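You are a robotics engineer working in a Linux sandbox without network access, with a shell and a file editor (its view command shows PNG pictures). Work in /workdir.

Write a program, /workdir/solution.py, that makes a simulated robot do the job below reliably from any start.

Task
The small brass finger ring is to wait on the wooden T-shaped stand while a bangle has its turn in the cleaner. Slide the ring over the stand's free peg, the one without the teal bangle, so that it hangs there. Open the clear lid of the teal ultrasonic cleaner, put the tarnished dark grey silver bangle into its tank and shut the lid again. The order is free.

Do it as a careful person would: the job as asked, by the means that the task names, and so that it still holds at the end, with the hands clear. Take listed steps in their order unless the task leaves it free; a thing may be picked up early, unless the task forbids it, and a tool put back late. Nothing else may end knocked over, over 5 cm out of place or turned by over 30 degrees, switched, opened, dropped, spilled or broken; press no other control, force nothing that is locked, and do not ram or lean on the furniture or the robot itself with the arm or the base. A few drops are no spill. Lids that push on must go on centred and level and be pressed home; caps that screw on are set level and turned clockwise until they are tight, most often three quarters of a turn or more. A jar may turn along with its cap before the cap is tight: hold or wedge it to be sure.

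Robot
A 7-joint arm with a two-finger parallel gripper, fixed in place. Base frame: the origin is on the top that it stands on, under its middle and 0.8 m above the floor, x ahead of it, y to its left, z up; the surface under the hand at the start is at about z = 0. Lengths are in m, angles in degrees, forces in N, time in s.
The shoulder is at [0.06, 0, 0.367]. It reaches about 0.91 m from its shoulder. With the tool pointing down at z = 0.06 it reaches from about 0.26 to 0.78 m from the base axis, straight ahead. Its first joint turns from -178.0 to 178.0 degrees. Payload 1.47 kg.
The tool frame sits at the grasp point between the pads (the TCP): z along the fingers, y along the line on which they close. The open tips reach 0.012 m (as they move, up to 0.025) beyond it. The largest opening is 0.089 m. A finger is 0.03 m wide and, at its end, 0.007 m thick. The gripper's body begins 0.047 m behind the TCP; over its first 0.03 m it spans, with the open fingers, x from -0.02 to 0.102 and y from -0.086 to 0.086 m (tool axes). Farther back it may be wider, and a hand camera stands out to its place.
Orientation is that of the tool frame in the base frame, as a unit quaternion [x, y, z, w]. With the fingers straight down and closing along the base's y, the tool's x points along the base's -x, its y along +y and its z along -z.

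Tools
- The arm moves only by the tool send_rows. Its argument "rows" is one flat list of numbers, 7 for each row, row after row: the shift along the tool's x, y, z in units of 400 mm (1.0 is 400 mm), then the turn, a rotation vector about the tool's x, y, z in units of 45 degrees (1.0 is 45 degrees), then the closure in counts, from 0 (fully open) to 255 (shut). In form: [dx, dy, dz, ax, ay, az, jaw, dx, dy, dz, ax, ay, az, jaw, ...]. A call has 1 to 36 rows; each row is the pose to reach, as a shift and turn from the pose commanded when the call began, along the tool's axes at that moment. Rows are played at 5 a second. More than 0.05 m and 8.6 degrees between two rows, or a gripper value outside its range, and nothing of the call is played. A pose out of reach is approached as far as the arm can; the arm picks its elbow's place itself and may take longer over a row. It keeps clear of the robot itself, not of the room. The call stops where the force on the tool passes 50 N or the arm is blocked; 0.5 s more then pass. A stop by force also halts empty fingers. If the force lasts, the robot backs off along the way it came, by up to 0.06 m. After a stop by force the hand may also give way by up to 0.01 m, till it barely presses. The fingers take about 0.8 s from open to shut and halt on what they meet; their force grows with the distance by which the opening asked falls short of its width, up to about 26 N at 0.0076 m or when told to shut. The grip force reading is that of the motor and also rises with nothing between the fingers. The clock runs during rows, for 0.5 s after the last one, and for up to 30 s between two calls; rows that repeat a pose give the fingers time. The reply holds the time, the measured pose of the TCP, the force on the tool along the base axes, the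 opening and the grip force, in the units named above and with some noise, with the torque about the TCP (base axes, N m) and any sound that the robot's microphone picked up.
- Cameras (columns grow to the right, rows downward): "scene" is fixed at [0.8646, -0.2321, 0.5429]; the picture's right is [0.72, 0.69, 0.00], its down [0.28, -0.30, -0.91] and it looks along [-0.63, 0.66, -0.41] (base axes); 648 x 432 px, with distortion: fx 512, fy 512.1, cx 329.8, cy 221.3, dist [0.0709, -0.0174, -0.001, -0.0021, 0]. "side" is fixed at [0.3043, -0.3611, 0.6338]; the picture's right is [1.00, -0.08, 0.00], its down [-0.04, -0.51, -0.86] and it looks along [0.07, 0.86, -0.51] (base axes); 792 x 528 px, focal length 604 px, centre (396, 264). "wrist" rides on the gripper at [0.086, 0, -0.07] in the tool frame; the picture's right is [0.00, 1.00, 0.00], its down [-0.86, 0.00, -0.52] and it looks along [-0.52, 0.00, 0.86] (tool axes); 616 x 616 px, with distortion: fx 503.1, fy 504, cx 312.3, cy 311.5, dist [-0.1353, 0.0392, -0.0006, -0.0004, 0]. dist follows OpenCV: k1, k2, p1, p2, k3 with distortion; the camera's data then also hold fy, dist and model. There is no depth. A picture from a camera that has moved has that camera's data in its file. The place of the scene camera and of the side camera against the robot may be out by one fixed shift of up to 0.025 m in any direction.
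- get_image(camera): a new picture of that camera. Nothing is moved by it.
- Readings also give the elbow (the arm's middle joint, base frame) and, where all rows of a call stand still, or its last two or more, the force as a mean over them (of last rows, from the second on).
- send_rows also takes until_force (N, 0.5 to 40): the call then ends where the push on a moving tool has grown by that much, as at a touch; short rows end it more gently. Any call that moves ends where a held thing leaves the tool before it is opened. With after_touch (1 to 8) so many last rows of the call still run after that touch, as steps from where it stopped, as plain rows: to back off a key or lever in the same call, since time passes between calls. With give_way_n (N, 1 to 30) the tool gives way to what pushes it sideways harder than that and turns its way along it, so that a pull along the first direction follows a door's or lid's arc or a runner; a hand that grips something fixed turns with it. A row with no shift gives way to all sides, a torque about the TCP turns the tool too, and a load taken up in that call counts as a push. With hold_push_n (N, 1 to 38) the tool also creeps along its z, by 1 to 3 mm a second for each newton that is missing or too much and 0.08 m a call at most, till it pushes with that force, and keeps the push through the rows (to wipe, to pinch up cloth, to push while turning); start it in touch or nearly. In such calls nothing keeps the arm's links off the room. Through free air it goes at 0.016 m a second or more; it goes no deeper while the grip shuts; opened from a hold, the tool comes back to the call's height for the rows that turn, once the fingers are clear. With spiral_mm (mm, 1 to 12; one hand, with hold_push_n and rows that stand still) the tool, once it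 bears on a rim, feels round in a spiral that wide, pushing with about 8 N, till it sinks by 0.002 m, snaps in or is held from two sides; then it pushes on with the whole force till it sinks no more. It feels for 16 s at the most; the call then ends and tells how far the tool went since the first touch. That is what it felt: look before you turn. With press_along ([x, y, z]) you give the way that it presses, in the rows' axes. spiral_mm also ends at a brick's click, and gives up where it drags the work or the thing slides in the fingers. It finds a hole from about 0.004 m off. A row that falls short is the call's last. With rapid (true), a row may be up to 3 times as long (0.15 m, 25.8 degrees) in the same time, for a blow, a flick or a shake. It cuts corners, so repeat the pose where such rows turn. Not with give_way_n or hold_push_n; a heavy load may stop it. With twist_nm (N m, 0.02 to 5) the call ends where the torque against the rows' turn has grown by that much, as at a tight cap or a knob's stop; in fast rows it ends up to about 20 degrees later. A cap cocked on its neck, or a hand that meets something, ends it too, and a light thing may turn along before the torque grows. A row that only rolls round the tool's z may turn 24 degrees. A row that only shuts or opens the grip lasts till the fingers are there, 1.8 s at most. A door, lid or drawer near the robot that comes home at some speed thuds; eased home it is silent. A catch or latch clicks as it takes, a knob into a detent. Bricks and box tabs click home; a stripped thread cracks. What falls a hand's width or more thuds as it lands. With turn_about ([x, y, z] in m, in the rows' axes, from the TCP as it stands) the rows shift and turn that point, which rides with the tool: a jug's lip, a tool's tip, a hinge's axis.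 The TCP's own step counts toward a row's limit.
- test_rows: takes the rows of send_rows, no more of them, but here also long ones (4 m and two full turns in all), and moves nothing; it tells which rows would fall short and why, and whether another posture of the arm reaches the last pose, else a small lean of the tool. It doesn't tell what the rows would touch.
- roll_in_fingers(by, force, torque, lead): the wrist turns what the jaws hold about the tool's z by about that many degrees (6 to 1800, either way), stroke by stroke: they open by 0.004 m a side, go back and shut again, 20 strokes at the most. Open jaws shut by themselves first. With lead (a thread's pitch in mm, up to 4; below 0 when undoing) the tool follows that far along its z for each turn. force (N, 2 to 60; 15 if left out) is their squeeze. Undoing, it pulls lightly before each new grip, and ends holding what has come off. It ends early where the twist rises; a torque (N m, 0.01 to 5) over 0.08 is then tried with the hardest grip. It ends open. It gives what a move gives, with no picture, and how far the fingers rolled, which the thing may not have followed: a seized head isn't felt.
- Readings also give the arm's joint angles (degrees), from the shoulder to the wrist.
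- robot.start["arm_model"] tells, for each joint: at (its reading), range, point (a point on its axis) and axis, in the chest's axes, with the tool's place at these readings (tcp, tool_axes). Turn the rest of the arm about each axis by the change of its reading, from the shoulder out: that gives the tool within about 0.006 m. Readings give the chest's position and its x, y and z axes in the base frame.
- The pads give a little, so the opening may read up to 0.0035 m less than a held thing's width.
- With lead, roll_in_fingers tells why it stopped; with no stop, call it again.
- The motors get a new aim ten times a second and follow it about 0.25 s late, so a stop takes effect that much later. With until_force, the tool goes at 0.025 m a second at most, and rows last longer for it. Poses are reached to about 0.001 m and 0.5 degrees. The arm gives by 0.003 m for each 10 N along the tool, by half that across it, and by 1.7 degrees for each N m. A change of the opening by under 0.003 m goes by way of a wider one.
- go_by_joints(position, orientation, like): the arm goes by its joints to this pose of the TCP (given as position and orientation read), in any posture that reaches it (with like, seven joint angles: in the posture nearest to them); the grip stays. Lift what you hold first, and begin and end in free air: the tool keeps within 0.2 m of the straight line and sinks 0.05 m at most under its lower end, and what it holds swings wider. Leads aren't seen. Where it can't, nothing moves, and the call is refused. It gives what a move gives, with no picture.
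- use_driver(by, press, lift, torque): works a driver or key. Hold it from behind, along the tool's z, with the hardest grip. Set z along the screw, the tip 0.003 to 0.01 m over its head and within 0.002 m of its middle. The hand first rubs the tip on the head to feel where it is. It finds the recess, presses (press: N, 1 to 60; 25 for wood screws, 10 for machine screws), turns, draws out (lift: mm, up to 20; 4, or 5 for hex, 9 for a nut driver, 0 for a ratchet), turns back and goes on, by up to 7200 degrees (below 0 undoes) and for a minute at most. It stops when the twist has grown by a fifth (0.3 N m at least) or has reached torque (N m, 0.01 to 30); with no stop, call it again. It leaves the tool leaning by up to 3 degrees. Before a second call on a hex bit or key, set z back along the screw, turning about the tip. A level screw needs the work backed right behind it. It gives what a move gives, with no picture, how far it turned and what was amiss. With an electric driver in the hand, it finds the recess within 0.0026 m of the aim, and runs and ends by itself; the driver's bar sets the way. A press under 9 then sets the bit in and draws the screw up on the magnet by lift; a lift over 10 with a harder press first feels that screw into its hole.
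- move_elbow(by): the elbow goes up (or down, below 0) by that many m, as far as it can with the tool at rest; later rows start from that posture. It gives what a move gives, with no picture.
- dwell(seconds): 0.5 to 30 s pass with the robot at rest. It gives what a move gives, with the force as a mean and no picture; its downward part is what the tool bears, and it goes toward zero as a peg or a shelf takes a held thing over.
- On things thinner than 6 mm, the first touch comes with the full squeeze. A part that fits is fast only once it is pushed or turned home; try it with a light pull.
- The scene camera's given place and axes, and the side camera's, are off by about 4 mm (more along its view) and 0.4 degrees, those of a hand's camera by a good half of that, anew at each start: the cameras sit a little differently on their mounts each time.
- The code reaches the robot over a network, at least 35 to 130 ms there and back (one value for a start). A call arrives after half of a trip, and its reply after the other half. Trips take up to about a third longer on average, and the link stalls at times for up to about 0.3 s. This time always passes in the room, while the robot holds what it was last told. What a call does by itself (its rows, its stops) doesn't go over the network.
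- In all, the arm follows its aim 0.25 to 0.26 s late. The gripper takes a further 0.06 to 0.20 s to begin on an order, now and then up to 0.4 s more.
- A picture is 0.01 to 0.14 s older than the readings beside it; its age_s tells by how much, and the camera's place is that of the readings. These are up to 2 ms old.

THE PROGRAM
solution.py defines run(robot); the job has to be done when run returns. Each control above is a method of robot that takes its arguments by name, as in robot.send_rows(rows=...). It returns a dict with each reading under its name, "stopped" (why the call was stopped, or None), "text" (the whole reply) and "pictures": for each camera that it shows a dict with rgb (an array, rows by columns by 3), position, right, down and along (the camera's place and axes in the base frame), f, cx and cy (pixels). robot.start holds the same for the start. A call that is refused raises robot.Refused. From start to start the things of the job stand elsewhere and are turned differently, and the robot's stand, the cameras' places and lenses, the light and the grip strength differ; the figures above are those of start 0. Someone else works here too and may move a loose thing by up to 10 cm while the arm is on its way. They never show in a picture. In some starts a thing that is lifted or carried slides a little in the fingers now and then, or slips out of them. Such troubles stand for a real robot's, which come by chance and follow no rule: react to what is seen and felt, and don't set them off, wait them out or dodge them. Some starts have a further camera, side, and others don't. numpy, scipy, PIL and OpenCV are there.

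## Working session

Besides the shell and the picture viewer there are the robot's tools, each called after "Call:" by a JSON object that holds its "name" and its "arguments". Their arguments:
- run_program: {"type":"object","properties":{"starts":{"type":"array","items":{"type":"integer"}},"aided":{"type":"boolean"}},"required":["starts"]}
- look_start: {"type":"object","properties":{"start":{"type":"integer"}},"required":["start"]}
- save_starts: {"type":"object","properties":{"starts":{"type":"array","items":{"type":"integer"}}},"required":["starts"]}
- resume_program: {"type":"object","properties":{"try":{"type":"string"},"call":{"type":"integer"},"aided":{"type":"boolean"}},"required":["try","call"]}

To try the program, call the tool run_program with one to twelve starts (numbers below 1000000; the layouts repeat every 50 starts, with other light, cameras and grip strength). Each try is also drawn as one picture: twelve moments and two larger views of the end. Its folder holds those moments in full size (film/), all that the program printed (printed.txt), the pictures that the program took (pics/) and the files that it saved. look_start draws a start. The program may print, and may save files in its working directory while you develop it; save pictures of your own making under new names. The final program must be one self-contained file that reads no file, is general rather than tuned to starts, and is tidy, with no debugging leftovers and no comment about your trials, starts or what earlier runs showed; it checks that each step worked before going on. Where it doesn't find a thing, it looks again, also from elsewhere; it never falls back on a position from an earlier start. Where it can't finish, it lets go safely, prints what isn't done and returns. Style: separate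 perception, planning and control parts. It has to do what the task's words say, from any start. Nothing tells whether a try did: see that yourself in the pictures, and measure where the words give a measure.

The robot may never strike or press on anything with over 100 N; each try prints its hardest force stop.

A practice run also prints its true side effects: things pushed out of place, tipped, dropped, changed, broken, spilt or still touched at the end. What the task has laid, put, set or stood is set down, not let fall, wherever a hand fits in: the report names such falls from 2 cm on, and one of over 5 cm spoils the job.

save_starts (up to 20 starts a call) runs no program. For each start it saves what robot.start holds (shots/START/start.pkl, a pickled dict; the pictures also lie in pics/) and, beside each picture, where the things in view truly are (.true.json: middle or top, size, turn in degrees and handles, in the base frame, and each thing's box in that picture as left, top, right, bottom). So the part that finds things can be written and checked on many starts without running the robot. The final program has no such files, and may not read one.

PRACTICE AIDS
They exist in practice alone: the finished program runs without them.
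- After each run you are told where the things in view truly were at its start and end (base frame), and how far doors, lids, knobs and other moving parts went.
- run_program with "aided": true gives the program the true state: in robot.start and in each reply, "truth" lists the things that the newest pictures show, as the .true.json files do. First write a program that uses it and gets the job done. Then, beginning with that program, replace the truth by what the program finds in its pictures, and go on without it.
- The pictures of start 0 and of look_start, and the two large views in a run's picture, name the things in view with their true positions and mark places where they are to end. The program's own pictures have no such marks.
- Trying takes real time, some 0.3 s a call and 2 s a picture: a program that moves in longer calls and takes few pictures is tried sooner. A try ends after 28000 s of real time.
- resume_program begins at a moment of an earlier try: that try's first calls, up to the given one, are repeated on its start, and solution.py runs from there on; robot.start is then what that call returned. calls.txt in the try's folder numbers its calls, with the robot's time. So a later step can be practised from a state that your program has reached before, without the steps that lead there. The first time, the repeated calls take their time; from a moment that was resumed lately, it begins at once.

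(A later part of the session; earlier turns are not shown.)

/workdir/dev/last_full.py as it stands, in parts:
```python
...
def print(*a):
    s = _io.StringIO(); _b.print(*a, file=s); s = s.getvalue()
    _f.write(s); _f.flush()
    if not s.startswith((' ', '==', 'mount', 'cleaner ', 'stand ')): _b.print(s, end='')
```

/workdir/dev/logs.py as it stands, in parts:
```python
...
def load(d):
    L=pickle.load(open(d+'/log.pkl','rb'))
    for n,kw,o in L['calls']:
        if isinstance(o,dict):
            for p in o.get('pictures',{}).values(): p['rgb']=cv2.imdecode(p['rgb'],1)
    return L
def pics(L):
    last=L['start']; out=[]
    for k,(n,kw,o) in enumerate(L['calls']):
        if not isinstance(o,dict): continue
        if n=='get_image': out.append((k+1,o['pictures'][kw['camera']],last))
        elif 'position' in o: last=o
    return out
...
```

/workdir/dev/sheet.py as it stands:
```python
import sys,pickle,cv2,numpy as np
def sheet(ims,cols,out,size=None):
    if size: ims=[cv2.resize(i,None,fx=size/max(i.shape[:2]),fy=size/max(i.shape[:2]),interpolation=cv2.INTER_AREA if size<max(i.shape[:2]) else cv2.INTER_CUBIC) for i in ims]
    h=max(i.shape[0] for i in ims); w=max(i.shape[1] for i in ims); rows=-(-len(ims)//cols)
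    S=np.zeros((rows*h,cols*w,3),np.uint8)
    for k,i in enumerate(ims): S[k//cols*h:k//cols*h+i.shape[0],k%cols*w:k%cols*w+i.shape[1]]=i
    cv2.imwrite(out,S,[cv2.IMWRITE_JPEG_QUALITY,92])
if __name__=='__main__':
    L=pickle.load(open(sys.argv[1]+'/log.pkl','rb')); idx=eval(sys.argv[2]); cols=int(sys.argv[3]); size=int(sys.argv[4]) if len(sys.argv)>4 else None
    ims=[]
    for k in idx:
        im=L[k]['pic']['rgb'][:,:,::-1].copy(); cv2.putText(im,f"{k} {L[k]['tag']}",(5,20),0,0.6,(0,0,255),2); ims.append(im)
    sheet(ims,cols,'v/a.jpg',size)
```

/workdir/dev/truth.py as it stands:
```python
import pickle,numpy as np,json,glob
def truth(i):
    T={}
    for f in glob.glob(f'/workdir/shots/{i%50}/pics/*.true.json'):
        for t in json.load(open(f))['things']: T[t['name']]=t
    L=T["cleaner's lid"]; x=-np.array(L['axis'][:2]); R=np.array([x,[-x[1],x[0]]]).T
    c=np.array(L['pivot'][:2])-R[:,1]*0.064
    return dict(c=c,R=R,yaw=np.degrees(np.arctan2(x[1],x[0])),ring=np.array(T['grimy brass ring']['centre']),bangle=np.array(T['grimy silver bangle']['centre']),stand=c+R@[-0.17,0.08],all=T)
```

```bash
cd /workdir && cat src/5_task.py; cat dev/hook.py; cat dev/x_bdrop.py; cat dev/scn.txt; cat dev/logs.py
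```

```text
# ---------------------------------------------------------------------------------- task

class Job:
    """The steps of the job. A step raises Trouble where it cannot go on."""

    def __init__(self, robot):
        self.robot, self.arm, self.world = robot, Arm(robot), World()
        self.kinematics = Kinematics(robot.start)
        self.mount = inverse(self.arm.pose) @ camera_pose(robot.start['pictures']['wrist'])
        self.planner = Planner(self.kinematics, self.world, self.mount)
        self.held = None
        self.failed_grasps = []
        self.overviews, self.views = [], collections.deque(maxlen=20)

    # Getting about and looking

    def look(self):
        picture = self.arm.picture()
        self.views.append(View(picture, self.arm.pose, self.mount, self.arm.gap))
        return self.views[-1]

    def get_clear(self):
        """Leaves any tight place and rises above everything low on the bench."""
        arm = self.arm
        arm.back_out()
        if lowest(arm.aim, arm.span) < TRAVEL_HEIGHT - 0.02:
            arm.move(at_height(arm.aim, arm.span, TRAVEL_HEIGHT), step=0.03)

    def travel(self, options):
        """Goes to the first of the (pose, posture) options that has a clear route which the robot accepts."""
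        self.get_clear()
        for stride, (pose, posture) in itertools.product((60, 100, 35), options):
            route = self.planner.route(self.arm.posture, posture, self.arm.span, stride)
            if route is None:
                continue
            print('    travel', fmt(pose), posture.round(), 'legs', len(route))  # DEV
            try:
                for via in route[:-1]:
                    self.arm.swing(self.kinematics.chain(via)[2], via)
                return self.arm.swing(pose, posture)
            except self.robot.Refused:
                continue
        raise Trouble('there is no clear way to where the hand has to go')

    def go_to(self, *choices):
        self.travel(self.planner.ranked(choices, self.arm.posture, self.arm.span))

    def go_above(self, pose, gap):
        postures = self.planner.descent(pose, gap) or []
        self.travel([(drawn_back(pose, gap, TRAVEL_HEIGHT), posture) for posture in postures[1:]])

    def free_hand(self):
        """Gets clear and, unless they hold something, opens the fingers out of the camera's way."""
        self.get_clear()
        if self.held is None and self.arm.opening < WIDE_OPEN:
            self.arm.grip(WIDE_OPEN)

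    def look_at(self, target, distance, direction=(0, 0, 1), unlike=None):
        self.free_hand()
        self.go_to(*self.planner.viewpoints(target, distance, direction, unlike))
        return self.look()

    def survey(self):
        """Yields one high view of the bench after another."""
        for pose in self.planner.survey_poses(self.arm.pose):
            self.free_hand()
            if self.guarded(self.go_to, (pose, 0)) is not False:
                yield self.look()

    def calibrate(self):
        for _ in self.survey():
            mount, support = calibrate_mount([self.views.pop()], self.mount)
            print('mount', fmt(inverse(self.mount) @ mount), support)  # DEV
            if support > 0.55:
                self.mount = self.planner.mount = mount
                return
        raise Trouble('the fingers do not show in the hand camera')

    def find_fixtures(self):
        """Looks over the bench until cleaner and stand are found, noting hoops on the way."""
        views = []
        for view in self.survey():
            views.append(view)
            for hoop, sightings in self.world.sightings.items():
                sightings += hoops_on_table(view, hoop, view.pose[:2, 3], 0.45)
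            if len(views) > 1:
                cleaner, stand = find_cleaner(views), find_stand(views)
                if cleaner is not None and stand is not None:
                    self.world.cleaner, self.world.stand, self.overviews = cleaner, stand, views
                    return
        raise Trouble('the cleaner or the stand is not in sight')

    def look_at_cleaner(self, slant=0.3):
        """A near view of the cleaner, by which its pose is brought up to date."""
        for _ in range(2):
            cleaner = self.world.cleaner
            view = self.look_at(apply(cleaner, [0, -0.1 * slant, 0.1]), 0.24, cleaner[:3, :3] @ [0, -slant, 1])
            fit = refit_cleaner([view], cleaner)
            print('  cleaner', fmt(fit.pose), 'support %.2f' % fit.support, fit.count)  # DEV
            if fit.support > 0.55:
                self.world.cleaner = fit.pose
                return view
            self.find_fixtures()
        raise Trouble('the cleaner does not show clearly')

    def look_at_stand(self):
        """A view of both pegs from the front, by which the stand's pose is brought up to date."""
        for _ in range(2):
            self.free_hand()
            self.go_to((at_stand(self.world.stand, 0, -0.13, 0.26, roll=-90), 0))
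            view = self.look()
            fit = refit_stand([view], self.world.stand)
            print('  stand', fmt(fit.pose), 'support %.2f' % fit.support, fit.count)  # DEV
            if fit.support > 0.55:
                self.world.stand, self.world.free_peg = fit.pose, free_peg(view, fit.pose)
                return view
            self.find_fixtures()
        raise Trouble('the stand does not show clearly')

    # Taking and setting down

    def leads(self, hoop):
        """Where to look for a hoop: where it was seen, where high views show it, and round about."""
        sightings = self.world.sightings[hoop][:3]
        yield from sightings
        for view in self.survey():
            yield from hoops_on_table(view, hoop, view.pose[:2, 3], 0.45)
        for last in sightings[:1]:
            yield from (shift(*0.15 * spoke) @ last for spoke in circle(6))

    def inspect(self, hoop, lead):
        """Two near views of a spot from different sides, and the hoop's place if they show it."""
        above = self.look_at(lead[:3, 3], 0.3)
        spot = next(iter(hoops_lying(above, hoop, lead[:3, 3], self.world)), lead)[:3, 3]
        aside = self.look_at(spot, 0.3, self.world.cleaner[:3, :3] @ [0, -0.5, 1], unlike=above)
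        return [above, aside], place_of([above, aside], hoop, spot, self.world)

    def locate(self, hoop):
        """The hoop's place, confirmed from close by, and the free space round it."""
        for lead in self.leads(hoop):
            views, place = self.guarded(self.inspect, hoop, lead) or (None, None)
            if place is not None:
                self.world.sightings[hoop] = [place]
                return place, FreeSpace(views, hoop, place)
        raise Trouble(f'the {hoop.name} is not in sight')

    def grasp(self, hoop, place, grasp):
        """Comes down on the hoop, looking again on the way, closes on it and lifts it a little."""
        arm = self.arm
        self.go_above(tool_at(place, grasp), grasp.opening)
        arm.grip(grasp.opening)
        arm.mark()
        for back in (0.05, 0.01):
            if arm.feel(tool_at(place, grasp) @ shift(z=-back), force=5):
                raise Trouble(f'the hand met something above the {hoop.name}')
            place = place_again(self.look(), hoop, place)
        pose = tool_at(place, grasp)
        arm.trim(pose @ shift(z=-0.01))
        growth = fingertip(grasp.width) - fingertip(grasp.opening)
        arm.feel(pose @ shift(z=growth + 0.004), force=3, step=0.002)
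        print('    touch', (1000 * (inverse(pose) @ arm.pose)[:3, 3]).round(1), 'growth %.4f' % growth)  # DEV
        if (arm.pose - pose @ shift(z=growth))[2, 3] > 0.0026:
            raise Trouble(f'the fingertips landed on something beside the {hoop.name}')
        if growth > 0.0015:
            arm.move(arm.pose @ shift(z=0.0012 - growth))
        arm.grip(max(grasp.width - SQUEEZE, 0))
        print('    gripped', arm.gap, arm.squeeze, (1000 * (inverse(pose) @ arm.pose)[:3, 3]).round(1))  # DEV
        if not self.holds(grasp, slack=0.0017):
            arm.grip(grasp.opening)
            raise Trouble(f'the fingers missed the {hoop.name}')
        self.held = hoop, grasp._replace(hold=shift(z=-(inverse(pose) @ arm.pose)[2, 3]) @ grasp.hold)
        arm.move(drawn_back(pose, grasp.width, CARRY_HEIGHT), step=0.01)
        arm.trail.clear()
        self.check_hold()

    def holds(self, grasp, slack=0.003):
        return abs(self.arm.gap - grasp.width) < slack and self.arm.squeeze > 3

    def check_hold(self):
        """Notes a hoop that has left the fingers as lying under them."""
        if self.held is not None and not self.holds(self.held[1]):
            hoop, self.held = self.held[0], None
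            self.world.sightings[hoop] = [shift(*apply(self.arm.pose, [0, 0, 0.04])[:2])]
            raise Trouble(f'the {hoop.name} slipped out of the fingers')

    def carry_beneath(self, pose):
        """Takes a hoop that is held low to beneath a pose, if a way over bare table is known; tells whether it is."""
        arm, (hoop, grasp) = self.arm, self.held
        low = lowest(arm.aim, grasp.width) < TRAVEL_HEIGHT - 0.03
        space = FreeSpace([*self.overviews, *self.views], hoop, self.world.sightings[hoop][0])
        path = low and self.planner.low_path(arm.aim, arm.posture, pose, hoop, grasp, space)
        if path:
            arm.move(*path, step=0.04)
        return bool(path)

    def bring(self, place):
        """Takes the held hoop to a place, or to beneath it where it can be carried low."""
        grasp = self.held[1]
        pose = place @ inverse(grasp.hold)
        if not self.carry_beneath(pose):
            self.go_to((at_height(pose, grasp.width, TRAVEL_HEIGHT), 0))

    def lower_and_release(self):
        """Goes straight down until the held hoop or the fingertips rest on something, and opens the fingers."""
        arm, (hoop, grasp) = self.arm, self.held
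        arm.back_out()
        arm.mark()
        arm.feel(at_height(arm.aim, grasp.width, -0.008), force=3)
        arm.grip(grasp.opening)
        self.held = None
        self.world.sightings[hoop] = [shift(*(arm.pose @ grasp.hold)[:3, 3])]

    def lay_down(self):
        """Sets the held hoop down on a bare place that is easy to reach."""
        arm, (hoop, grasp) = self.arm, self.held
        arm.back_out()
        pose = self.planner.handy_spot(hoop, grasp, arm.aim, FreeSpace([*self.overviews, *self.views]))
        if not self.carry_beneath(pose):
            self.go_to((at_height(pose, grasp.width, TRAVEL_HEIGHT), 0))
            arm.move(at_height(pose, grasp.width, CARRY_HEIGHT))
        self.lower_and_release()

    def drag_out(self, hoop, place, space):
        """Sets a fingertip into a hoop that cannot be grasped, and draws it towards the open."""
        arm, (pose, slide) = self.arm, self.planner.drag(hoop, place, space)
        arm.grip(0)
        self.go_above(pose, 0)
        arm.mark()
        if arm.feel(pose @ shift(z=-0.012), force=4):
            raise Trouble(f'the hand met something above the {hoop.name}')
        arm.trim(pose @ shift(z=-0.012))
        arm.feel(shift(z=0.003) @ pose, shift(z=-0.004) @ pose, force=2, step=0.002)
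        print('    drag touch', (1000 * (arm.pose - pose)[:3, 3]).round(1))  # DEV
        arm.trail.append(shift(z=0.006) @ arm.pose @ shift(z=-0.012))
        arm.feel(shift(*slide) @ arm.pose, force=8)
        arm.move(shift(z=0.01) @ arm.pose, step=0.004)
        self.world.sightings[hoop] = [shift(*slide) @ place]

    def pick(self, hoop, goal):
        """Ends with the hoop held level across its middle; an awkward one is first moved elsewhere."""
        for _ in range(5):
            place, space = self.locate(hoop)
            grasp = self.planner.grasp(hoop, place, goal, space, self.failed_grasps)
            if grasp is None:
                self.drag_out(hoop, place, space)
                continue
            try:
                self.grasp(hoop, place, grasp)
            finally:
                self.failed_grasps += [] if self.held else [(place, grasp)]
            if grasp.square:
                return
            self.lay_down()
        raise Trouble(f'the {hoop.name} cannot be taken level')

    # The lid

    def swing_lid(self, end):
        """Cages the lid's tab between the fingers and leads it to an angle."""
        arm, world = self.arm, self.world
        swing, start = self.planner.lid_swing(), world.lid
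        self.free_hand()
        arm.grip(swing.OPENING)
        self.go_to((swing.clear_of(start), 0))
        arm.mark()
        arm.move(swing.at(start, 0.04))
        arm.trim(swing.at(start, 0.04))
        arm.mark()
        if arm.feel(swing.at(start), force=6):
            raise Trouble('the fingers met something beside the tab')
        arm.trim(swing.at(start))
        arm.grip(swing.CAGE)
        try:
            arm.move(*swing.arc(start, end))
            if end > start:
                arm.grip(0)
                if arm.gap < 0.002:
                    raise Trouble('the tab has not come along')
        finally:
            world.lid = swing.angle_of(arm.pose)
            print('    lid at %.1f' % world.lid, arm.posture, (1000 * (arm.pose - arm.aim)[:3, 3]).round(1))  # DEV
            arm.trail = [swing.clear_of(world.lid), swing.at(world.lid, 0.04)]
            arm.grip(swing.OPENING)

    def open_lid(self):
        self.look_at_cleaner()
        self.swing_lid(LID_OPEN)

    def shut_lid(self):
        self.swing_lid(0)

    def lid_is_shut(self):
        shut = lid_is_shut(self.look_at_cleaner(), self.world.cleaner)
        if shut:
            self.world.lid = 0.0
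        return shut

    def lid_is_open(self):
        return not self.lid_is_shut() and self.world.lid > LID_OPEN - 6

    # The bangle

    def load_bangle(self):
        arm, cleaner = self.arm, self.world.cleaner
        floor, before = TANK_FLOOR + BANGLE.wire, at_cleaner(cleaner, 0, -0.145, OVER_RIM)
        self.pick(BANGLE, before)
        self.bring(before)
        over_panel, over_tank, in_tank, on_floor = [at_cleaner(cleaner, 0, y, z) @ inverse(self.held[1].hold) for y, z in
                                                    ((-0.12, OVER_RIM), (0, OVER_RIM), (0, floor + 0.015), (0, floor))]
        arm.move(over_panel, over_tank, in_tank, step=0.03)
        arm.feel(shift(z=-0.008) @ on_floor, force=4)
        print('    tank touch %.4f' % (arm.pose - on_floor)[2, 3])  # DEV
        self.check_hold()
        if (arm.pose - on_floor)[2, 3] > 0.012:
            raise Trouble('the bangle did not reach the floor of the tank')
        arm.grip(0.076)
        self.held = None

    def bangle_is_loaded(self):
        return bangle_in_tank(self.look_at_cleaner(slant=0), self.world.cleaner)

    # The ring

    def take_ring_deeply(self):
        """Takes the ring and rests it on the tank's rim, for a deeper hold than the table allows."""
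        arm, cleaner = self.arm, self.world.cleaner
        side = np.sign(apply(inverse(cleaner), self.world.stand[:3, 3])[0])
        x, y, z = RIM_SPOT + [0, 0, RING.wire]
        before, *way, rest = [at_cleaner(cleaner, side * (x + out), y - ahead, height) for out, ahead, height in
                              ((0.075, 0.028, OVER_RIM), (0.04, 0.005, OVER_RIM), (0, 0, OVER_RIM - 0.004), (0, 0, z))]
        self.pick(RING, before)
        self.bring(before)
        grasp = self.held[1]
        *way, resting = [pose @ inverse(grasp.hold) for pose in (*way, rest)]
        self.guarded(arm.move, *way, shift(z=0.0015) @ resting, step=0.025)
        if separation(arm.pose, resting)[0] > 0.008:
            raise Trouble('the ring has not got to the rim')
        arm.feel(shift(z=-0.004 * self.holds(grasp)) @ resting, force=2, step=0.003)
        print('    rim touch', (1000 * (arm.pose - resting)[:3, 3]).round(1), arm.gap, arm.squeeze)  # DEV
        arm.grip(RING.width + 0.004)
        arm.feel(*[rest @ shift(z=depth - fingertip(RING.width)) for depth in (0, DEEP_HOLD)], force=4)
        arm.grip(RING.width - SQUEEZE)
        self.held = RING, grasp._replace(hold=shift(*apply(inverse(arm.pose), rest[:3, 3])))
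        arm.move(at_height(arm.aim, RING.width, OVER_RIM), step=0.01)
        self.check_hold()

    def thread_ring(self, front):
        """Leads the held ring along the free peg; tells whether it then shows round the peg."""
        arm, world, peg = self.arm, self.world, self.world.free_peg
        near = self.look()
        fit, hold = refit_stand([front, near], world.stand), self.ring_in_hand(near)
        print('  stand', fmt(fit.pose), 'tip', (apply(fit.pose, PEG[2] + [peg, 0, 0]) * 1000).round(1), 'support %.2f' % fit.support, fit.count)  # DEV
        if fit.support < 0.55:
            raise Trouble('the stand is no longer where it was seen')
        world.stand = fit.pose
        for y, z in THREADING:
            pose = at_stand(world.stand, peg, y, z) @ shift(*-hold)
            arm.mark()
            arm.move(pose, step=max(0.003, separation(arm.aim, pose)[0] / 4))
            arm.trim(pose, 0.0015)
        view = self.look()
        fit = refit_stand([view], world.stand)
        x, y, z = apply(inverse(fit.pose) @ view.tool, self.ring_in_hand(view)) - [peg, 0, PEG[0, 2]]
        print('  ring on peg', (np.array([x, y, z]) * 1000).round(1), 'support %.2f' % fit.support, fit.count)  # DEV
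        return fit.support > 0.4 and np.hypot(x, z) < RING.radius - RING.wire and y > PEG[1, 1]

    def ring_in_hand(self, view):
        """The middle of the held ring in the tool frame."""
        self.check_hold()
        hold = held_pose(view, RING, self.held[1].hold)
        if hold is None:
            raise Trouble('the ring does not show between the fingers')
        return hold[:3, 3]

    def hang_ring(self):
        arm, world = self.arm, self.world
        front = self.look_at_stand()
        self.take_ring_deeply()
        before = at_stand(world.stand, world.free_peg, -0.085, 0.228) @ inverse(self.held[1].hold)
        if self.planner.is_straight(arm.aim, before, arm.posture, arm.span):
            arm.move(before)
        else:
            self.go_to((before, 0))
        for _ in range(3):
            if self.guarded(self.thread_ring, front):
                arm.grip(RING.width + 0.008)
                self.held = None
                return
            arm.back_out()
            self.check_hold()
            if self.held is None:
                break
        raise Trouble('the ring has not gone over the peg')

    def ring_hangs(self):
        return ring_on_peg(self.look_at_stand(), self.world.stand, self.world.free_peg)

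    # The whole job

    def guarded(self, action, *arguments, **options):
        """Gives an action's result, or False after reporting its trouble."""
        try:
            return action(*arguments, **options)
        except (Trouble, self.robot.Refused) as trouble:
            print(f'{action.__name__}: {trouble}')
            return False

    def empty_hand(self):
        """Sets down whatever is still in the fingers; tells whether they are empty."""
        for way in (self.lay_down, self.lay_down, self.lower_and_release):
            self.guarded(self.check_hold)
            if self.held is not None:
                self.guarded(way)
        return self.held is None

    def achieve(self, action, check, tries):
        """Repeats an action, each time from an empty hand, until its check confirms the result."""
        print('==', action.__name__)  # DEV
        for _ in range(tries):
            if self.empty_hand():
                self.guarded(action)
            if self.empty_hand() and self.guarded(check):
                return True
        return False

    def get_bearings(self):
        self.calibrate()
        self.find_fixtures()

    def knows_bench(self):
        return self.world.cleaner is not None

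    def perform(self):
        """Does the job and gives what is left undone."""
        todo = {RING: (self.hang_ring, self.ring_hangs, 'hanging the ring on the stand'),
                BANGLE: (self.load_bangle, self.bangle_is_loaded, 'putting the bangle into the tank')}
        shut = True
        for second_round in (False, True) if self.achieve(self.get_bearings, self.knows_bench, 2) else ():
            for hoop in todo if second_round else ():
                self.guarded(self.pick, hoop, self.arm.aim)  # with the lid out of the way, more places are in reach
                self.empty_hand()
            if todo and self.achieve(self.open_lid, self.lid_is_open, 3):
                todo = {hoop: part for hoop, part in todo.items() if not self.achieve(*part[:2], 8)}
            shut = self.world.lid == 0 or self.achieve(self.shut_lid, self.lid_is_shut, 3)
        self.guarded(self.free_hand)
        return [part[2] for part in todo.values()] + ['shutting the lid'] * (not shut)


def run(robot):
    undone = Job(robot).perform()
    print('Not done: ' + ', '.join(undone) if undone else 'The job is done.')


# ---- development wrapper: logs every call and reply
import pickle as _pickle, traceback as _tb
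class _Proxy:
    def __init__(s, robot):
        s._r = robot; s.start = robot.start; s.Refused = robot.Refused; s.calls = []
    def __getattr__(s, name):
        def call(**kw):
            try: out = getattr(s._r, name)(**kw)
            except s._r.Refused as e:
                s.calls.append((name, kw, ('refused', str(e)))); print('   [refused]', name, str(e)[:200]); raise
            keep = dict(out)
            keep['pictures'] = {c: dict(p, rgb=cv2.imencode('.png', p['rgb'])[1]) for c, p in out.get('pictures', {}).items()}
            s.calls.append((name, kw, keep))
            if out.get('stopped') and 'as much as was asked' not in out['stopped']: print('   [stop]', len(s.calls), name, out['stopped'][:150])
            return out
        return call
_run = run
def run(robot):
    p = _Proxy(robot)
    try: _run(p)
    except Exception: print(_tb.format_exc()[-700:])
    _pickle.dump(dict(start=robot.start, calls=p.calls), open('log.pkl', 'wb'))
import builtins as _b, io as _io, time as _time
_f = open('dev.txt', 'w')
def print(*a):
    s = _io.StringIO(); _b.print(*a, file=s); s = s.getvalue()
    _f.write(s); _f.flush()
    if not s.startswith((' ', '==', 'mount', 'cleaner ', 'stand ')): _b.print(s, end='')


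_POS = eval(open('/workdir/dev/startpos.txt').read())
_SCN = eval(open('/workdir/dev/scn.txt').read())
def run(robot):
    n = min(_POS, key=lambda k: np.linalg.norm(np.subtract(_POS[k], robot.start['position'])))
    x, y = _SCN[n]
    job = Job(robot); job.get_bearings(); job.open_lid()
    arm, w = job.arm, job.world
    before = at_cleaner(w.cleaner, 0, -0.145, OVER_RIM)
    while not job.held:
        job.guarded(job.pick, BANGLE, before); job.guarded(job.check_hold)
        if job.held: job.guarded(job.bring, before); job.guarded(job.check_hold)
    hold = inverse(job.held[1].hold)
    job.guarded(arm.move, at_cleaner(w.cleaner, 0, -0.12, OVER_RIM) @ hold, at_cleaner(w.cleaner, x / 1000, y / 1000, OVER_RIM) @ hold, step=0.03)
    arm.grip(0.076)
    print('let go at', fmt(inverse(w.cleaner) @ arm.pose))
    job.guarded(job.check_hold)
    print('result', job.guarded(job.bangle_is_loaded) or job.achieve(job.load_bangle, job.bangle_is_loaded, 3))
{14:(0,-118),3:(0,-100),8:(0,-82),11:(0,-68),16:(0,-55),13:(0,-42)}
import pickle,cv2,numpy as np,glob,sys
sys.path.insert(0,'/workdir/dev')
from sheet import sheet
from truth import truth
def load(d):
    L=pickle.load(open(d+'/log.pkl','rb'))
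    for n,kw,o in L['calls']:
        if isinstance(o,dict):
            for p in o.get('pictures',{}).values(): p['rgb']=cv2.imdecode(p['rgb'],1)
    return L
def pics(L):
    last=L['start']; out=[]
    for k,(n,kw,o) in enumerate(L['calls']):
        if not isinstance(o,dict): continue
        if n=='get_image': out.append((k+1,o['pictures'][kw['camera']],last))
        elif 'position' in o: last=o
    return out
if __name__=='__main__':
    ims=[]
    for d in sorted(glob.glob('/workdir/runs/'+sys.argv[1])):
        P=pics(load(d))
        for i in (range(len(P)) if sys.argv[2]=='all' else eval(sys.argv[2])):
            im=P[i][1]['rgb'][:,:,::-1].copy(); cv2.putText(im,f"{d.split('start')[-1]}:{i} c{P[i][0]}",(5,25),0,0.8,(0,0,255),2); ims.append(im)
    sheet(ims,int(sys.argv[3]),'/workdir/v/a.jpg',int(sys.argv[4]))
```

```bash
cd /workdir && cat runs/034_start13/dev.txt | cut -c1-200 | head -120; python - <<'E'
import sys; sys.path.insert(0,'dev')
from logs import *
for s in ('034_start13','034_start16'):
    L=load('runs/'+s); print(s,len(pics(L)))
E
```

```text
    travel [340.9 280.6 414.5] [-180.   -40.2   45. ] [ 45. -44.  -0. 157.   0.  27.  -0.] legs 3
mount [ 2.8 -2.1 -1.2] [ 0.  -0.  -0.1] 0.7242990654205608
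    travel [337.5 281.3 412.9] [-180.   -40.1   44.9] [ 45. -44.   0. 157.  -1.  27.   1.] legs 1
    ring [0.5783 0.1014 0.002 ] strength 1.10 support 1.00 96 [0.094 0.046] mismatch 0.43
    bangle [0.4984 0.1446 0.002 ] strength 0.19 support 1.00 65 [0.024 0.008] mismatch 0.29
    travel [441.  104.7 412.9] [-180.   -40.1   14.9] [ 15. -44.   0. 157.  -1.  27.   1.] legs 1
    ring [0.578  0.1017 0.002 ] strength 1.02 support 1.00 96 [0.091 0.044] mismatch 0.47
    bangle [0.4982 0.1449 0.002 ] strength 0.50 support 1.00 96 [0.026 0.009] mismatch 0.33
cleaner 0.8 [0.83, 0.62] 342
stand 0.93 0.98 366
    travel [512.2 325.1 239.7] [180.  -13.1 -98.9] [ 41.  29.  -2.  91.  -8.  70. 141.] legs 3
  cleaner [509.9 359.7   0.1] [0. 0. 0.] support 0.76 318
    swings [(0, 0, 0.14), (0, 15, 0.159), (0, 25, 0.184)]
    travel [510.  210.1 186.4] [-100.    0.    0.] [ -7.  35.   4. 121.  82.  80. -66.] legs 4
      trim [ 0.8 -0.5 -1.1] 0.17
      trim [-0.4 -0.6  0.3] 0.34
      trim [-0.9  0.   1. ] 0.35
      trim [ 0.   0.9 -0. ] 0.22
    lid at 97.8 [52.9 42.1 -9.8 71.2  1.  72.7 45. ] [ 0.3 -0.5  0.3]
    travel [488.7 182.2 196.2] [-180.   -31.1  -71.8] [ 37.  17.  -2. 120. -35.  58. 130.] legs 2
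    bangle [0.4981 0.1447 0.002 ] strength 0.64 support 0.98 96 [0.034 0.015] mismatch 0.61
    travel [525.5  69.9 183.4] [180.    3.9 -71.8] [  7.  13.  -0. 127.   6.  41.  75.] legs 1
    bangle [0.4981 0.1447 0.002 ] strength 0.64 support 0.97 96 [0.034 0.015] mismatch 0.61
    bangle [0.4982 0.1444 0.002 ] strength 0.75 support 0.96 96 [0.037 0.014] mismatch 0.64
    reach (240, 0, 0.08, 0.068, True) cost 0.17
    travel [498.1 144.7 155.5] [ 180.    0. -120.] [ 20.  15.  -1. 130.   1.  35. 138.] legs 2
    bangle [0.4978 0.1451 0.002 ] strength 0.96 support 0.84 96 [0.035 0.014] mismatch 0.61
    bangle [0.4979 0.145  0.002 ] strength 1.01 support 0.83 96 [0.033 0.014] mismatch 0.56
      trim [-1.4  0.7  0.1] 0.1
      trim [ 0.6 -0.2  0.1] 0.1
    touch [-0.6 -1.   3.4] growth 0.0036
    gripped 0.067 6.5 [-0.4 -2.3 -0.7]
      low 0.035 0 (0.1, 0.9) 3 room 0.012 doubt 0
let go at [ -0.8 -42.9 124. ] [-179.8   -0.   -89.6]
check_hold: the bangle slipped out of the fingers
    travel [478.  337.4 234.3] [-180.   -31.1   38.6] [ 39.   8.  -0. 139.  -1.   2.   1.] legs 3
  cleaner [510.2 360.1   0.2] [ 0.  0. -0.] support 0.71 325
    tank []
== load_bangle
    travel [529.5 283.6 194.2] [-180.   -31.1  125.1] [  17.   30.    4.  101.   32.   62. -124.] legs 3
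    travel [498.1 238.  181.4] [180.    3.9 -99.9] [ 28.  16.  -1. 123.   5.  38. 123.] legs 5
    travel [441.  104.7 412.9] [-180.   -40.1   14.9] [ 15. -44.   0. 157.  -1.  27.   1.] legs 3
    travel [337.5 281.3 412.9] [-180.   -40.1   44.9] [ 45. -44.   0. 157.  -1.  27.   1.] legs 1
    travel [442.3 -99.9 412.9] [-180.   -40.1  -15.1] [-15. -44.   0. 157.  -1.  27.   1.] legs 1
    travel [159.7 382.5 412.9] [-180.   -40.1   74.9] [ 75. -44.   0. 157.  -1.  27.   1.] legs 2
    travel [ 341.1 -277.7  412.9] [-180.   -40.1  -45.1] [-45. -44.   0. 157.  -1.  27.   1.] legs 2
    travel [ 164.5 -381.2  412.9] [-180.   -40.1  -75.1] [-75. -44.   0. 157.  -1.  27.   1.] legs 1
   [refused] go_by_joints it found no way there; nothing moved
    travel [ 164.5 -381.2  412.9] [-180.   -40.1  -75.1] [-75. -44.   0. 157.  -1.  27.   1.] legs 1
   [refused] go_by_joints it found no way there; nothing moved
    travel [ 164.5 -381.2  412.9] [-180.   -40.1  -75.1] [-75. -44.   0. 157.  -1.  27.   1.] legs 1
   [refused] go_by_joints it found no way there; nothing moved
go_to: there is no clear way to where the hand has to go
    travel [629.3 354.1 194.2] [-180.   -31.1   79. ] [ 22.  37.   6.  95.  38.  35. -82.] legs 2
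    travel [626.5 313.2 181.4] [ 180.     3.9 -101. ] [ 29.  42.  -1.  82.   4.  54. 127.] legs 4
    travel [480.5 440.6 274.2] [-180.   -31.1   46. ] [ 46.  14.  -0. 122.  -0.  13.   1.] legs 4
    travel [514.1 341.4 246.9] [180.    3.9 -89. ] [ 37.  22.  -1. 103.   4.  53. 122.] legs 4
    travel [452.9 328.6 172.7] [-179.9  -49.1  140.7] [  19.   38.    4.   98.   41.   76. -139.] legs 5
    travel [389.8 312.9 181.4] [180.    3.9 -84.3] [ 43.   9.  -0. 133.   5.  36. 122.] legs 6
    travel [357.9 274.3 194.2] [-180.   -31.1  -53. ] [ 57.   8.  -1. 133. -36.  56. 134.] legs 1
    travel [370.9 162.6 181.4] [180.    3.9 -97.9] [ 26.  -8.   0. 154.   6.  32. 119.] legs 1
    travel [498.  204.1 194.2] [-180.   -31.1  -69.7] [ 39.  20.  -3. 117. -35.  58. 129.] legs 1
    travel [539.3  93.1 181.4] [180.    3.9 -69.7] [ 10.  16.  -0. 123.   6.  42.  75.] legs 1
    travel [602.3 229.2 194.2] [-180.   -31.1   22.6] [ 23.  21.  -0. 128.  -1.  -0.   1.] legs 2
    travel [672.1 169.3 181.4] [180.    3.9 -67.4] [14. 41. -0. 82.  5. 57. 79.] legs 2
load_bangle: the bangle is not in sight
    travel [478.3 337.8 234.4] [-180.   -31.1   38.6] [ 39.   8.  -0. 139.  -1.   2.   1.] legs 2
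  cleaner [510.4 359.9   0.2] [ 0.   0.  -0.1] support 0.73 325
    tank []
    travel [529.5 283.6 194.2] [-180.   -31.1  125.1] [  17.   30.    4.  101.   32.   62. -124.] legs 3
    travel [498.1 238.  181.4] [180.    3.9 -99.9] [ 28.  16.  -1. 123.   5.  38. 123.] legs 5
    travel [441.  104.7 412.9] [-180.   -40.1   14.9] [ 15. -44.   0. 157.  -1.  27.   1.] legs 3
    travel [337.5 281.3 412.9] [-180.   -40.1   44.9] [ 45. -44.   0. 157.  -1.  27.   1.] legs 1
    travel [442.3 -99.9 412.9] [-180.   -40.1  -15.1] [-15. -44.   0. 157.  -1.  27.   1.] legs 1
    travel [159.7 382.5 412.9] [-180.   -40.1   74.9] [ 75. -44.   0. 157.  -1.  27.   1.] legs 2
    travel [ 341.1 -277.7  412.9] [-180.   -40.1  -45.1] [-45. -44.   0. 157.  -1.  27.   1.] legs 2
    travel [ 164.5 -381.2  412.9] [-180.   -40.1  -75.1] [-75. -44.   0. 157.  -1.  27.   1.] legs 1
   [refused] go_by_joints it found no way there; nothing moved
    travel [ 164.5 -381.2  412.9] [-180.   -40.1  -75.1] [-75. -44.   0. 157.  -1.  27.   1.] legs 1
   [refused] go_by_joints it found no way there; nothing moved
    travel [ 164.5 -381.2  412.9] [-180.   -40.1  -75.1] [-75. -44.   0. 157.  -1.  27.   1.] legs 1
   [refused] go_by_joints it found no way there; nothing moved
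go_to: there is no clear way to where the hand has to go
    travel [629.3 354.1 194.2] [-180.   -31.1   79. ] [ 22.  37.   6.  95.  38.  35. -82.] legs 2
    travel [626.5 313.2 181.4] [ 180.     3.9 -101. ] [ 29.  42.  -1.  82.   4.  54. 127.] legs 4
    travel [480.5 440.6 274.2] [-180.   -31.1   46. ] [ 46.  14.  -0. 122.  -0.  13.   1.] legs 4
    travel [514.1 341.4 246.9] [180.    3.9 -89. ] [ 37.  22.  -1. 103.   4.  53. 122.] legs 4
    travel [452.9 328.6 172.7] [-179.9  -49.1  140.7] [  19.   38.    4.   98.   41.   76. -139.] legs 5
    travel [389.8 312.9 181.4] [180.    3.9 -84.3] [ 43.   9.  -0. 133.   5.  36. 122.] legs 6
    travel [357.9 274.3 194.2] [-180.   -31.1  -53. ] [ 57.   8.  -1. 133. -36.  56. 134.] legs 1
    travel [370.9 162.6 181.4] [180.    3.9 -97.9] [ 26.  -8.   0. 154.   6.  32. 119.] legs 1
    travel [498.  204.1 194.2] [-180.   -31.1  -69.7] [ 39.  20.  -3. 117. -35.  58. 129.] legs 1
    travel [539.3  93.1 181.4] [180.    3.9 -69.7] [ 10.  16.  -0. 123.   6.  42.  75.] legs 1
    travel [602.3 229.2 194.2] [-180.   -31.1   22.6] [ 23.  21.  -0. 128.  -1.  -0.   1.] legs 2
    travel [672.1 169.3 181.4] [180.    3.9 -67.4] [14. 41. -0. 82.  5. 57. 79.] legs 2
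load_bangle: the bangle is not in sight
    travel [478.4 337.6 234.4] [-180.   -31.1   38.5] [ 39.   8.  -0. 139.  -1.   2.   1.] legs 2
  cleaner [510.5 359.9   0.2] [ 0.  0. -0.] support 0.74 326
    tank []
    travel [529.5 283.6 194.2] [-180.   -31.1  125.1] [  17.   30.    4.  101.   32.   62. -124.] legs 3
    travel [498.1 238.  181.4] [180.    3.9 -99.9] [ 28.  16.  -1. 123.   5.  38. 123.] legs 5
    travel [441.  104.7 412.9] [-180.   -40.1   14.9] [ 15. -44.   0. 157.  -1.  27.   1.] legs 3
    travel [337.5 281.3 412.9] [-180.   -40.1   44.9] [ 45. -44.   0. 157.  -1.  27.   1.] legs 1
    travel [442.3 -99.9 412.9] [-180.   -40.1  -15.1] [-15. -44.   0. 157.  -1.  27.   1.] legs 1
    travel [159.7 382.5 412.9] [-180.   -40.1   74.9] [ 75. -44.   0. 157.  -1.  27.   1.] legs 2
    travel [ 341.1 -277.7  412.9] [-180.   -40.1  -45.1] [-45. -44.   0. 157.  -1.  27.   1.] legs 2
    travel [ 164.5 -381.2  412.9] [-180.   -40.1  -75.1] [-75. -44.   0. 157.  -1.  27.   1.] legs 1
   [refused] go_by_joints it found no way there; nothing moved
    travel [ 164.5 -381.2  412.9] [-180.   -40.1  -75.1] [-75. -44.   0. 157.  -1.  27.   1.] legs 1
   [refused] go_by_joints it found no way there; nothing moved
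    travel [ 164.5 -381.2  412.9] [-180.   -40.1  -75.1] [-75. -44.   0. 157.  -1.  27.   1.] legs 1
   [refused] go_by_joints it found no way there; nothing moved
go_to: there is no clear way to where the hand has to go
    travel [629.3 354.1 194.2] [-180.   -31.1   79. ] [ 22.  37.   6.  95.  38.  35. -82.] legs 2
    travel [626.5 313.2 181.4] [ 180.     3.9 -101. ] [ 29.  42.  -1.  82.   4.  54. 127.] legs 4
    travel [480.5 440.6 274.2] [-180.   -31.1   46. ] [ 46.  14.  -0. 122.  -0.  13.   1.] legs 4
    travel [514.1 341.4 246.9] [180.    3.9 -89. ] [ 37.  22.  -1. 103.   4.  53. 122.] legs 4
    travel [452.9 328.6 172.7] [-179.9  -49.1  140.7] [  19.   38.    4.   98.   41.   76. -139.] legs 5
    travel [389.8 312.9 181.4] [180.    3.9 -84.3] [ 43.   9.  -0. 133.   5.  36. 122.] legs 6
    travel [357.9 274.3 194.2] [-180.   -31.1  -53. ] [ 57.   8.  -1. 133. -36.  56. 134.] legs 1
034_start13 69
034_start16 54
```

```bash
cd /workdir && python dev/logs.py "034_start13" "range(8,16)" 4 450
```

```text
(no output)
```

View /workdir/v/a.jpg

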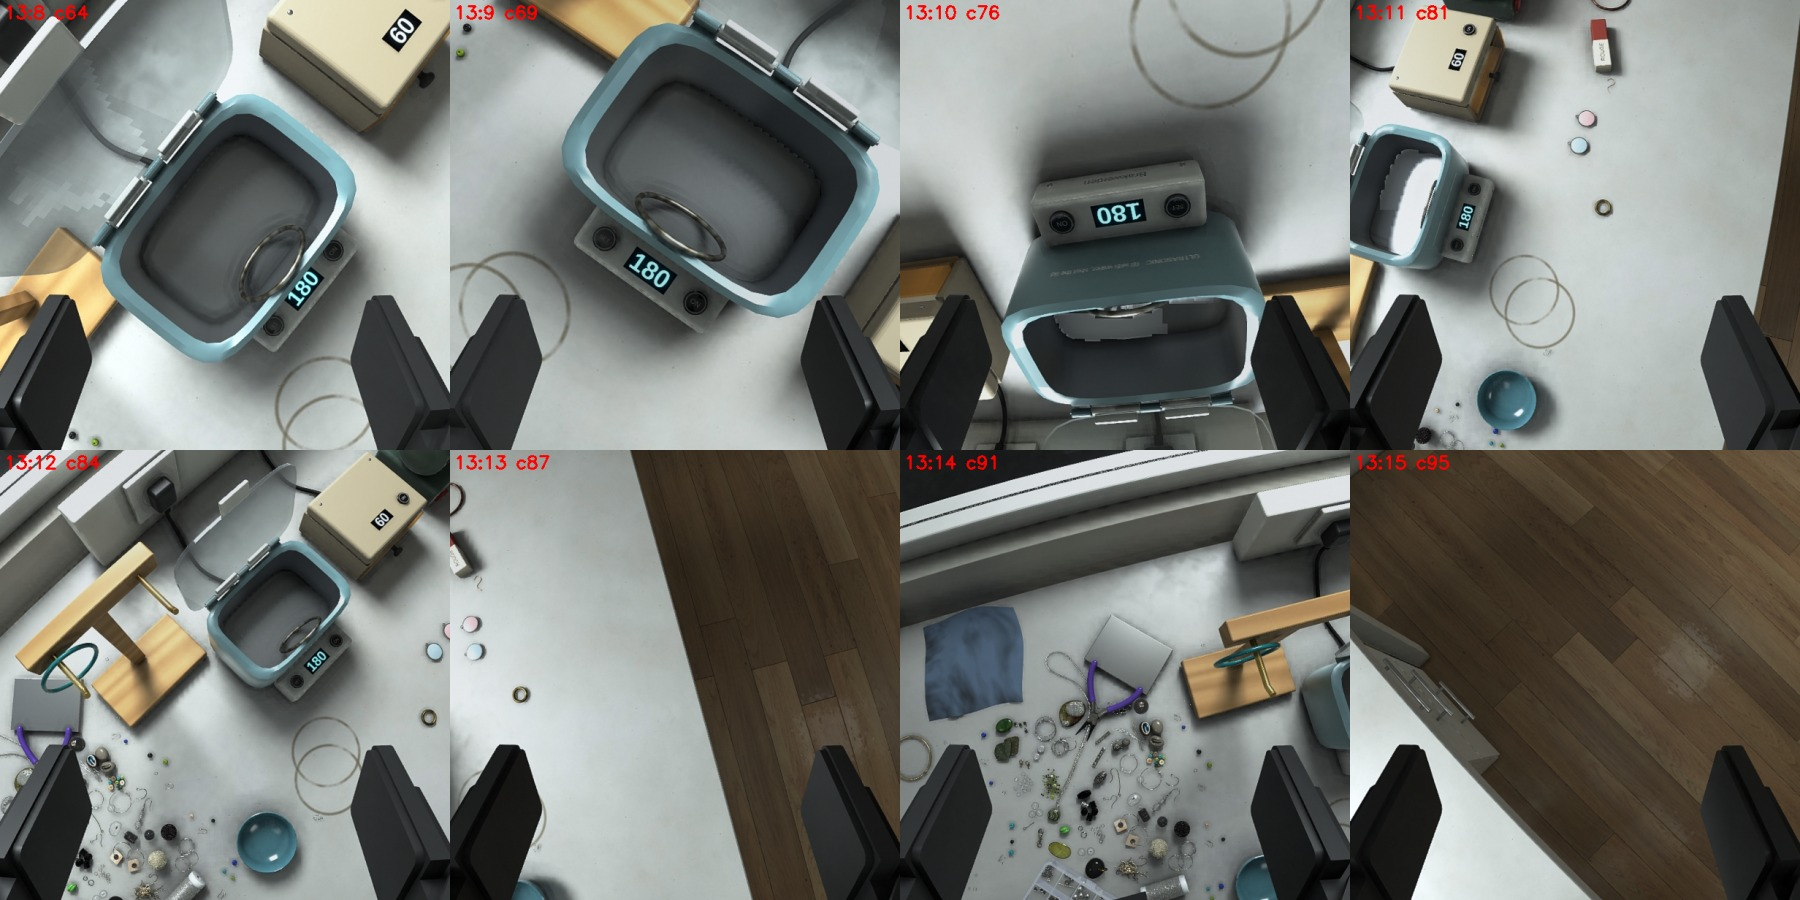

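```bash
cd /workdir && grep -v "travel\|refused" runs/034_start16/dev.txt | cut -c1-170 | tail -50; python dev/logs.py "034_start16" "[8,9,10,11,12,44,45,46]" 4 450
```

```text
    ring [0.3196 0.0607 0.002 ] strength 0.98 support 1.00 96 [0.085 0.042] mismatch 0.54
    ring [0.3193 0.0608 0.002 ] strength 1.04 support 1.00 96 [0.086 0.043] mismatch 0.52
    bangle [0.6469 0.055  0.002 ] strength 0.59 support 0.93 96 [0.021 0.008] mismatch 0.25
cleaner 0.83 [0.8, 0.61] 353
stand 0.83 0.98 366
  cleaner [560.2 360.2  -0.1] [0. 0. 0.] support 0.80 316
    swings [(0, 15, 0.15), (0, 25, 0.169)]
      trim [-0.1 -0.3 -1.3] 0.23
      trim [-0.4  0.9  1. ] 0.38
      trim [ 0.  -0.5  0.6] 0.14
      trim [ 0.1 -1.1  0.4] 0.23
      trim [-0.5 -0.3  0.3] 0.14
    lid at 97.9 [ 63.5  41.4 -23.6  78.6  -1.1  57.3  45.7] [-0.7 -0.4 -0.7]
    bangle [0.6491 0.0557 0.002 ] strength 0.75 support 0.92 96 [0.029 0.013] mismatch 0.48
    bangle [0.6491 0.0557 0.002 ] strength 0.75 support 0.92 96 [0.029 0.013] mismatch 0.48
    bangle [0.6493 0.0555 0.002 ] strength 0.83 support 0.71 96 [0.028 0.01 ] mismatch 0.40
    reach (255, 0, 0.08, 0.068, True) cost 0.09
    bangle [0.6492 0.0552 0.002 ] strength 1.06 support 0.79 96 [0.039 0.016] mismatch 0.72
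    bangle [0.6491 0.0537 0.002 ] strength 1.14 support 0.35 96 [0.042 0.02 ] mismatch 0.85
      trim [-0.2 -0.5  0.2] 0.24
    touch [-0.3  0.   3.3] growth 0.0036
    gripped 0.0675 8.2 [ 0.  -0.  -0.3]
      low 0.035 0 (0.1, 0.9) 6 room 0.012 doubt 0
let go at [  0.1 -56.1 123.1] [179.9   0.1 -89.9]
check_hold: the bangle slipped out of the fingers
  cleaner [560.  359.5  -0.3] [ 0.  0. -0.] support 0.79 325
    tank []
== load_bangle
go_to: there is no clear way to where the hand has to go
    bangle [0.5924 0.285  0.002 ] strength 0.14 support 0.20 96 [-0.012 -0.03 ] mismatch 1.22
load_bangle: the bangle is not in sight
  cleaner [559.8 359.9  -0.4] [ 0.  0. -0.] support 0.78 325
    tank []
go_to: there is no clear way to where the hand has to go
    bangle [0.5916 0.2868 0.002 ] strength 0.12 support 0.17 96 [-0.012 -0.034] mismatch 1.35
load_bangle: the bangle is not in sight
  cleaner [559.9 360.   -0.5] [ 0.   0.  -0.1] support 0.82 326
    tank []
    loose bangle [560.3 304.3  94.6] [-1.1  0.3 -0. ] support 0.80 192 mismatch 0.40
    reach (330, 0, 0.08, 0.068, True) cost 0.16
    bangle [0.5601 0.3045 0.0946] strength 0.35 support 0.79 96 [0.029 0.018] mismatch 0.61
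    bangle [0.5605 0.3039 0.0946] strength 0.33 support 0.56 96 [0.028 0.025] mismatch 0.82
      trim [-0.4  0.9 -0.6] 0.13
      trim [-0.1  0.6  0.4] 0.13
    touch [ 0.8 -0.2  7.1] growth 0.0036
    gripped 0.0668 5.5 [ 1.5 -0.8  3.6]
    tank touch 0.0058
  cleaner [559.5 359.8  -0.6] [ 0.  0. -0.] support 0.79 326
    tank [(0.3400000035762787, array([0., 1., 0.]))]
result True
```

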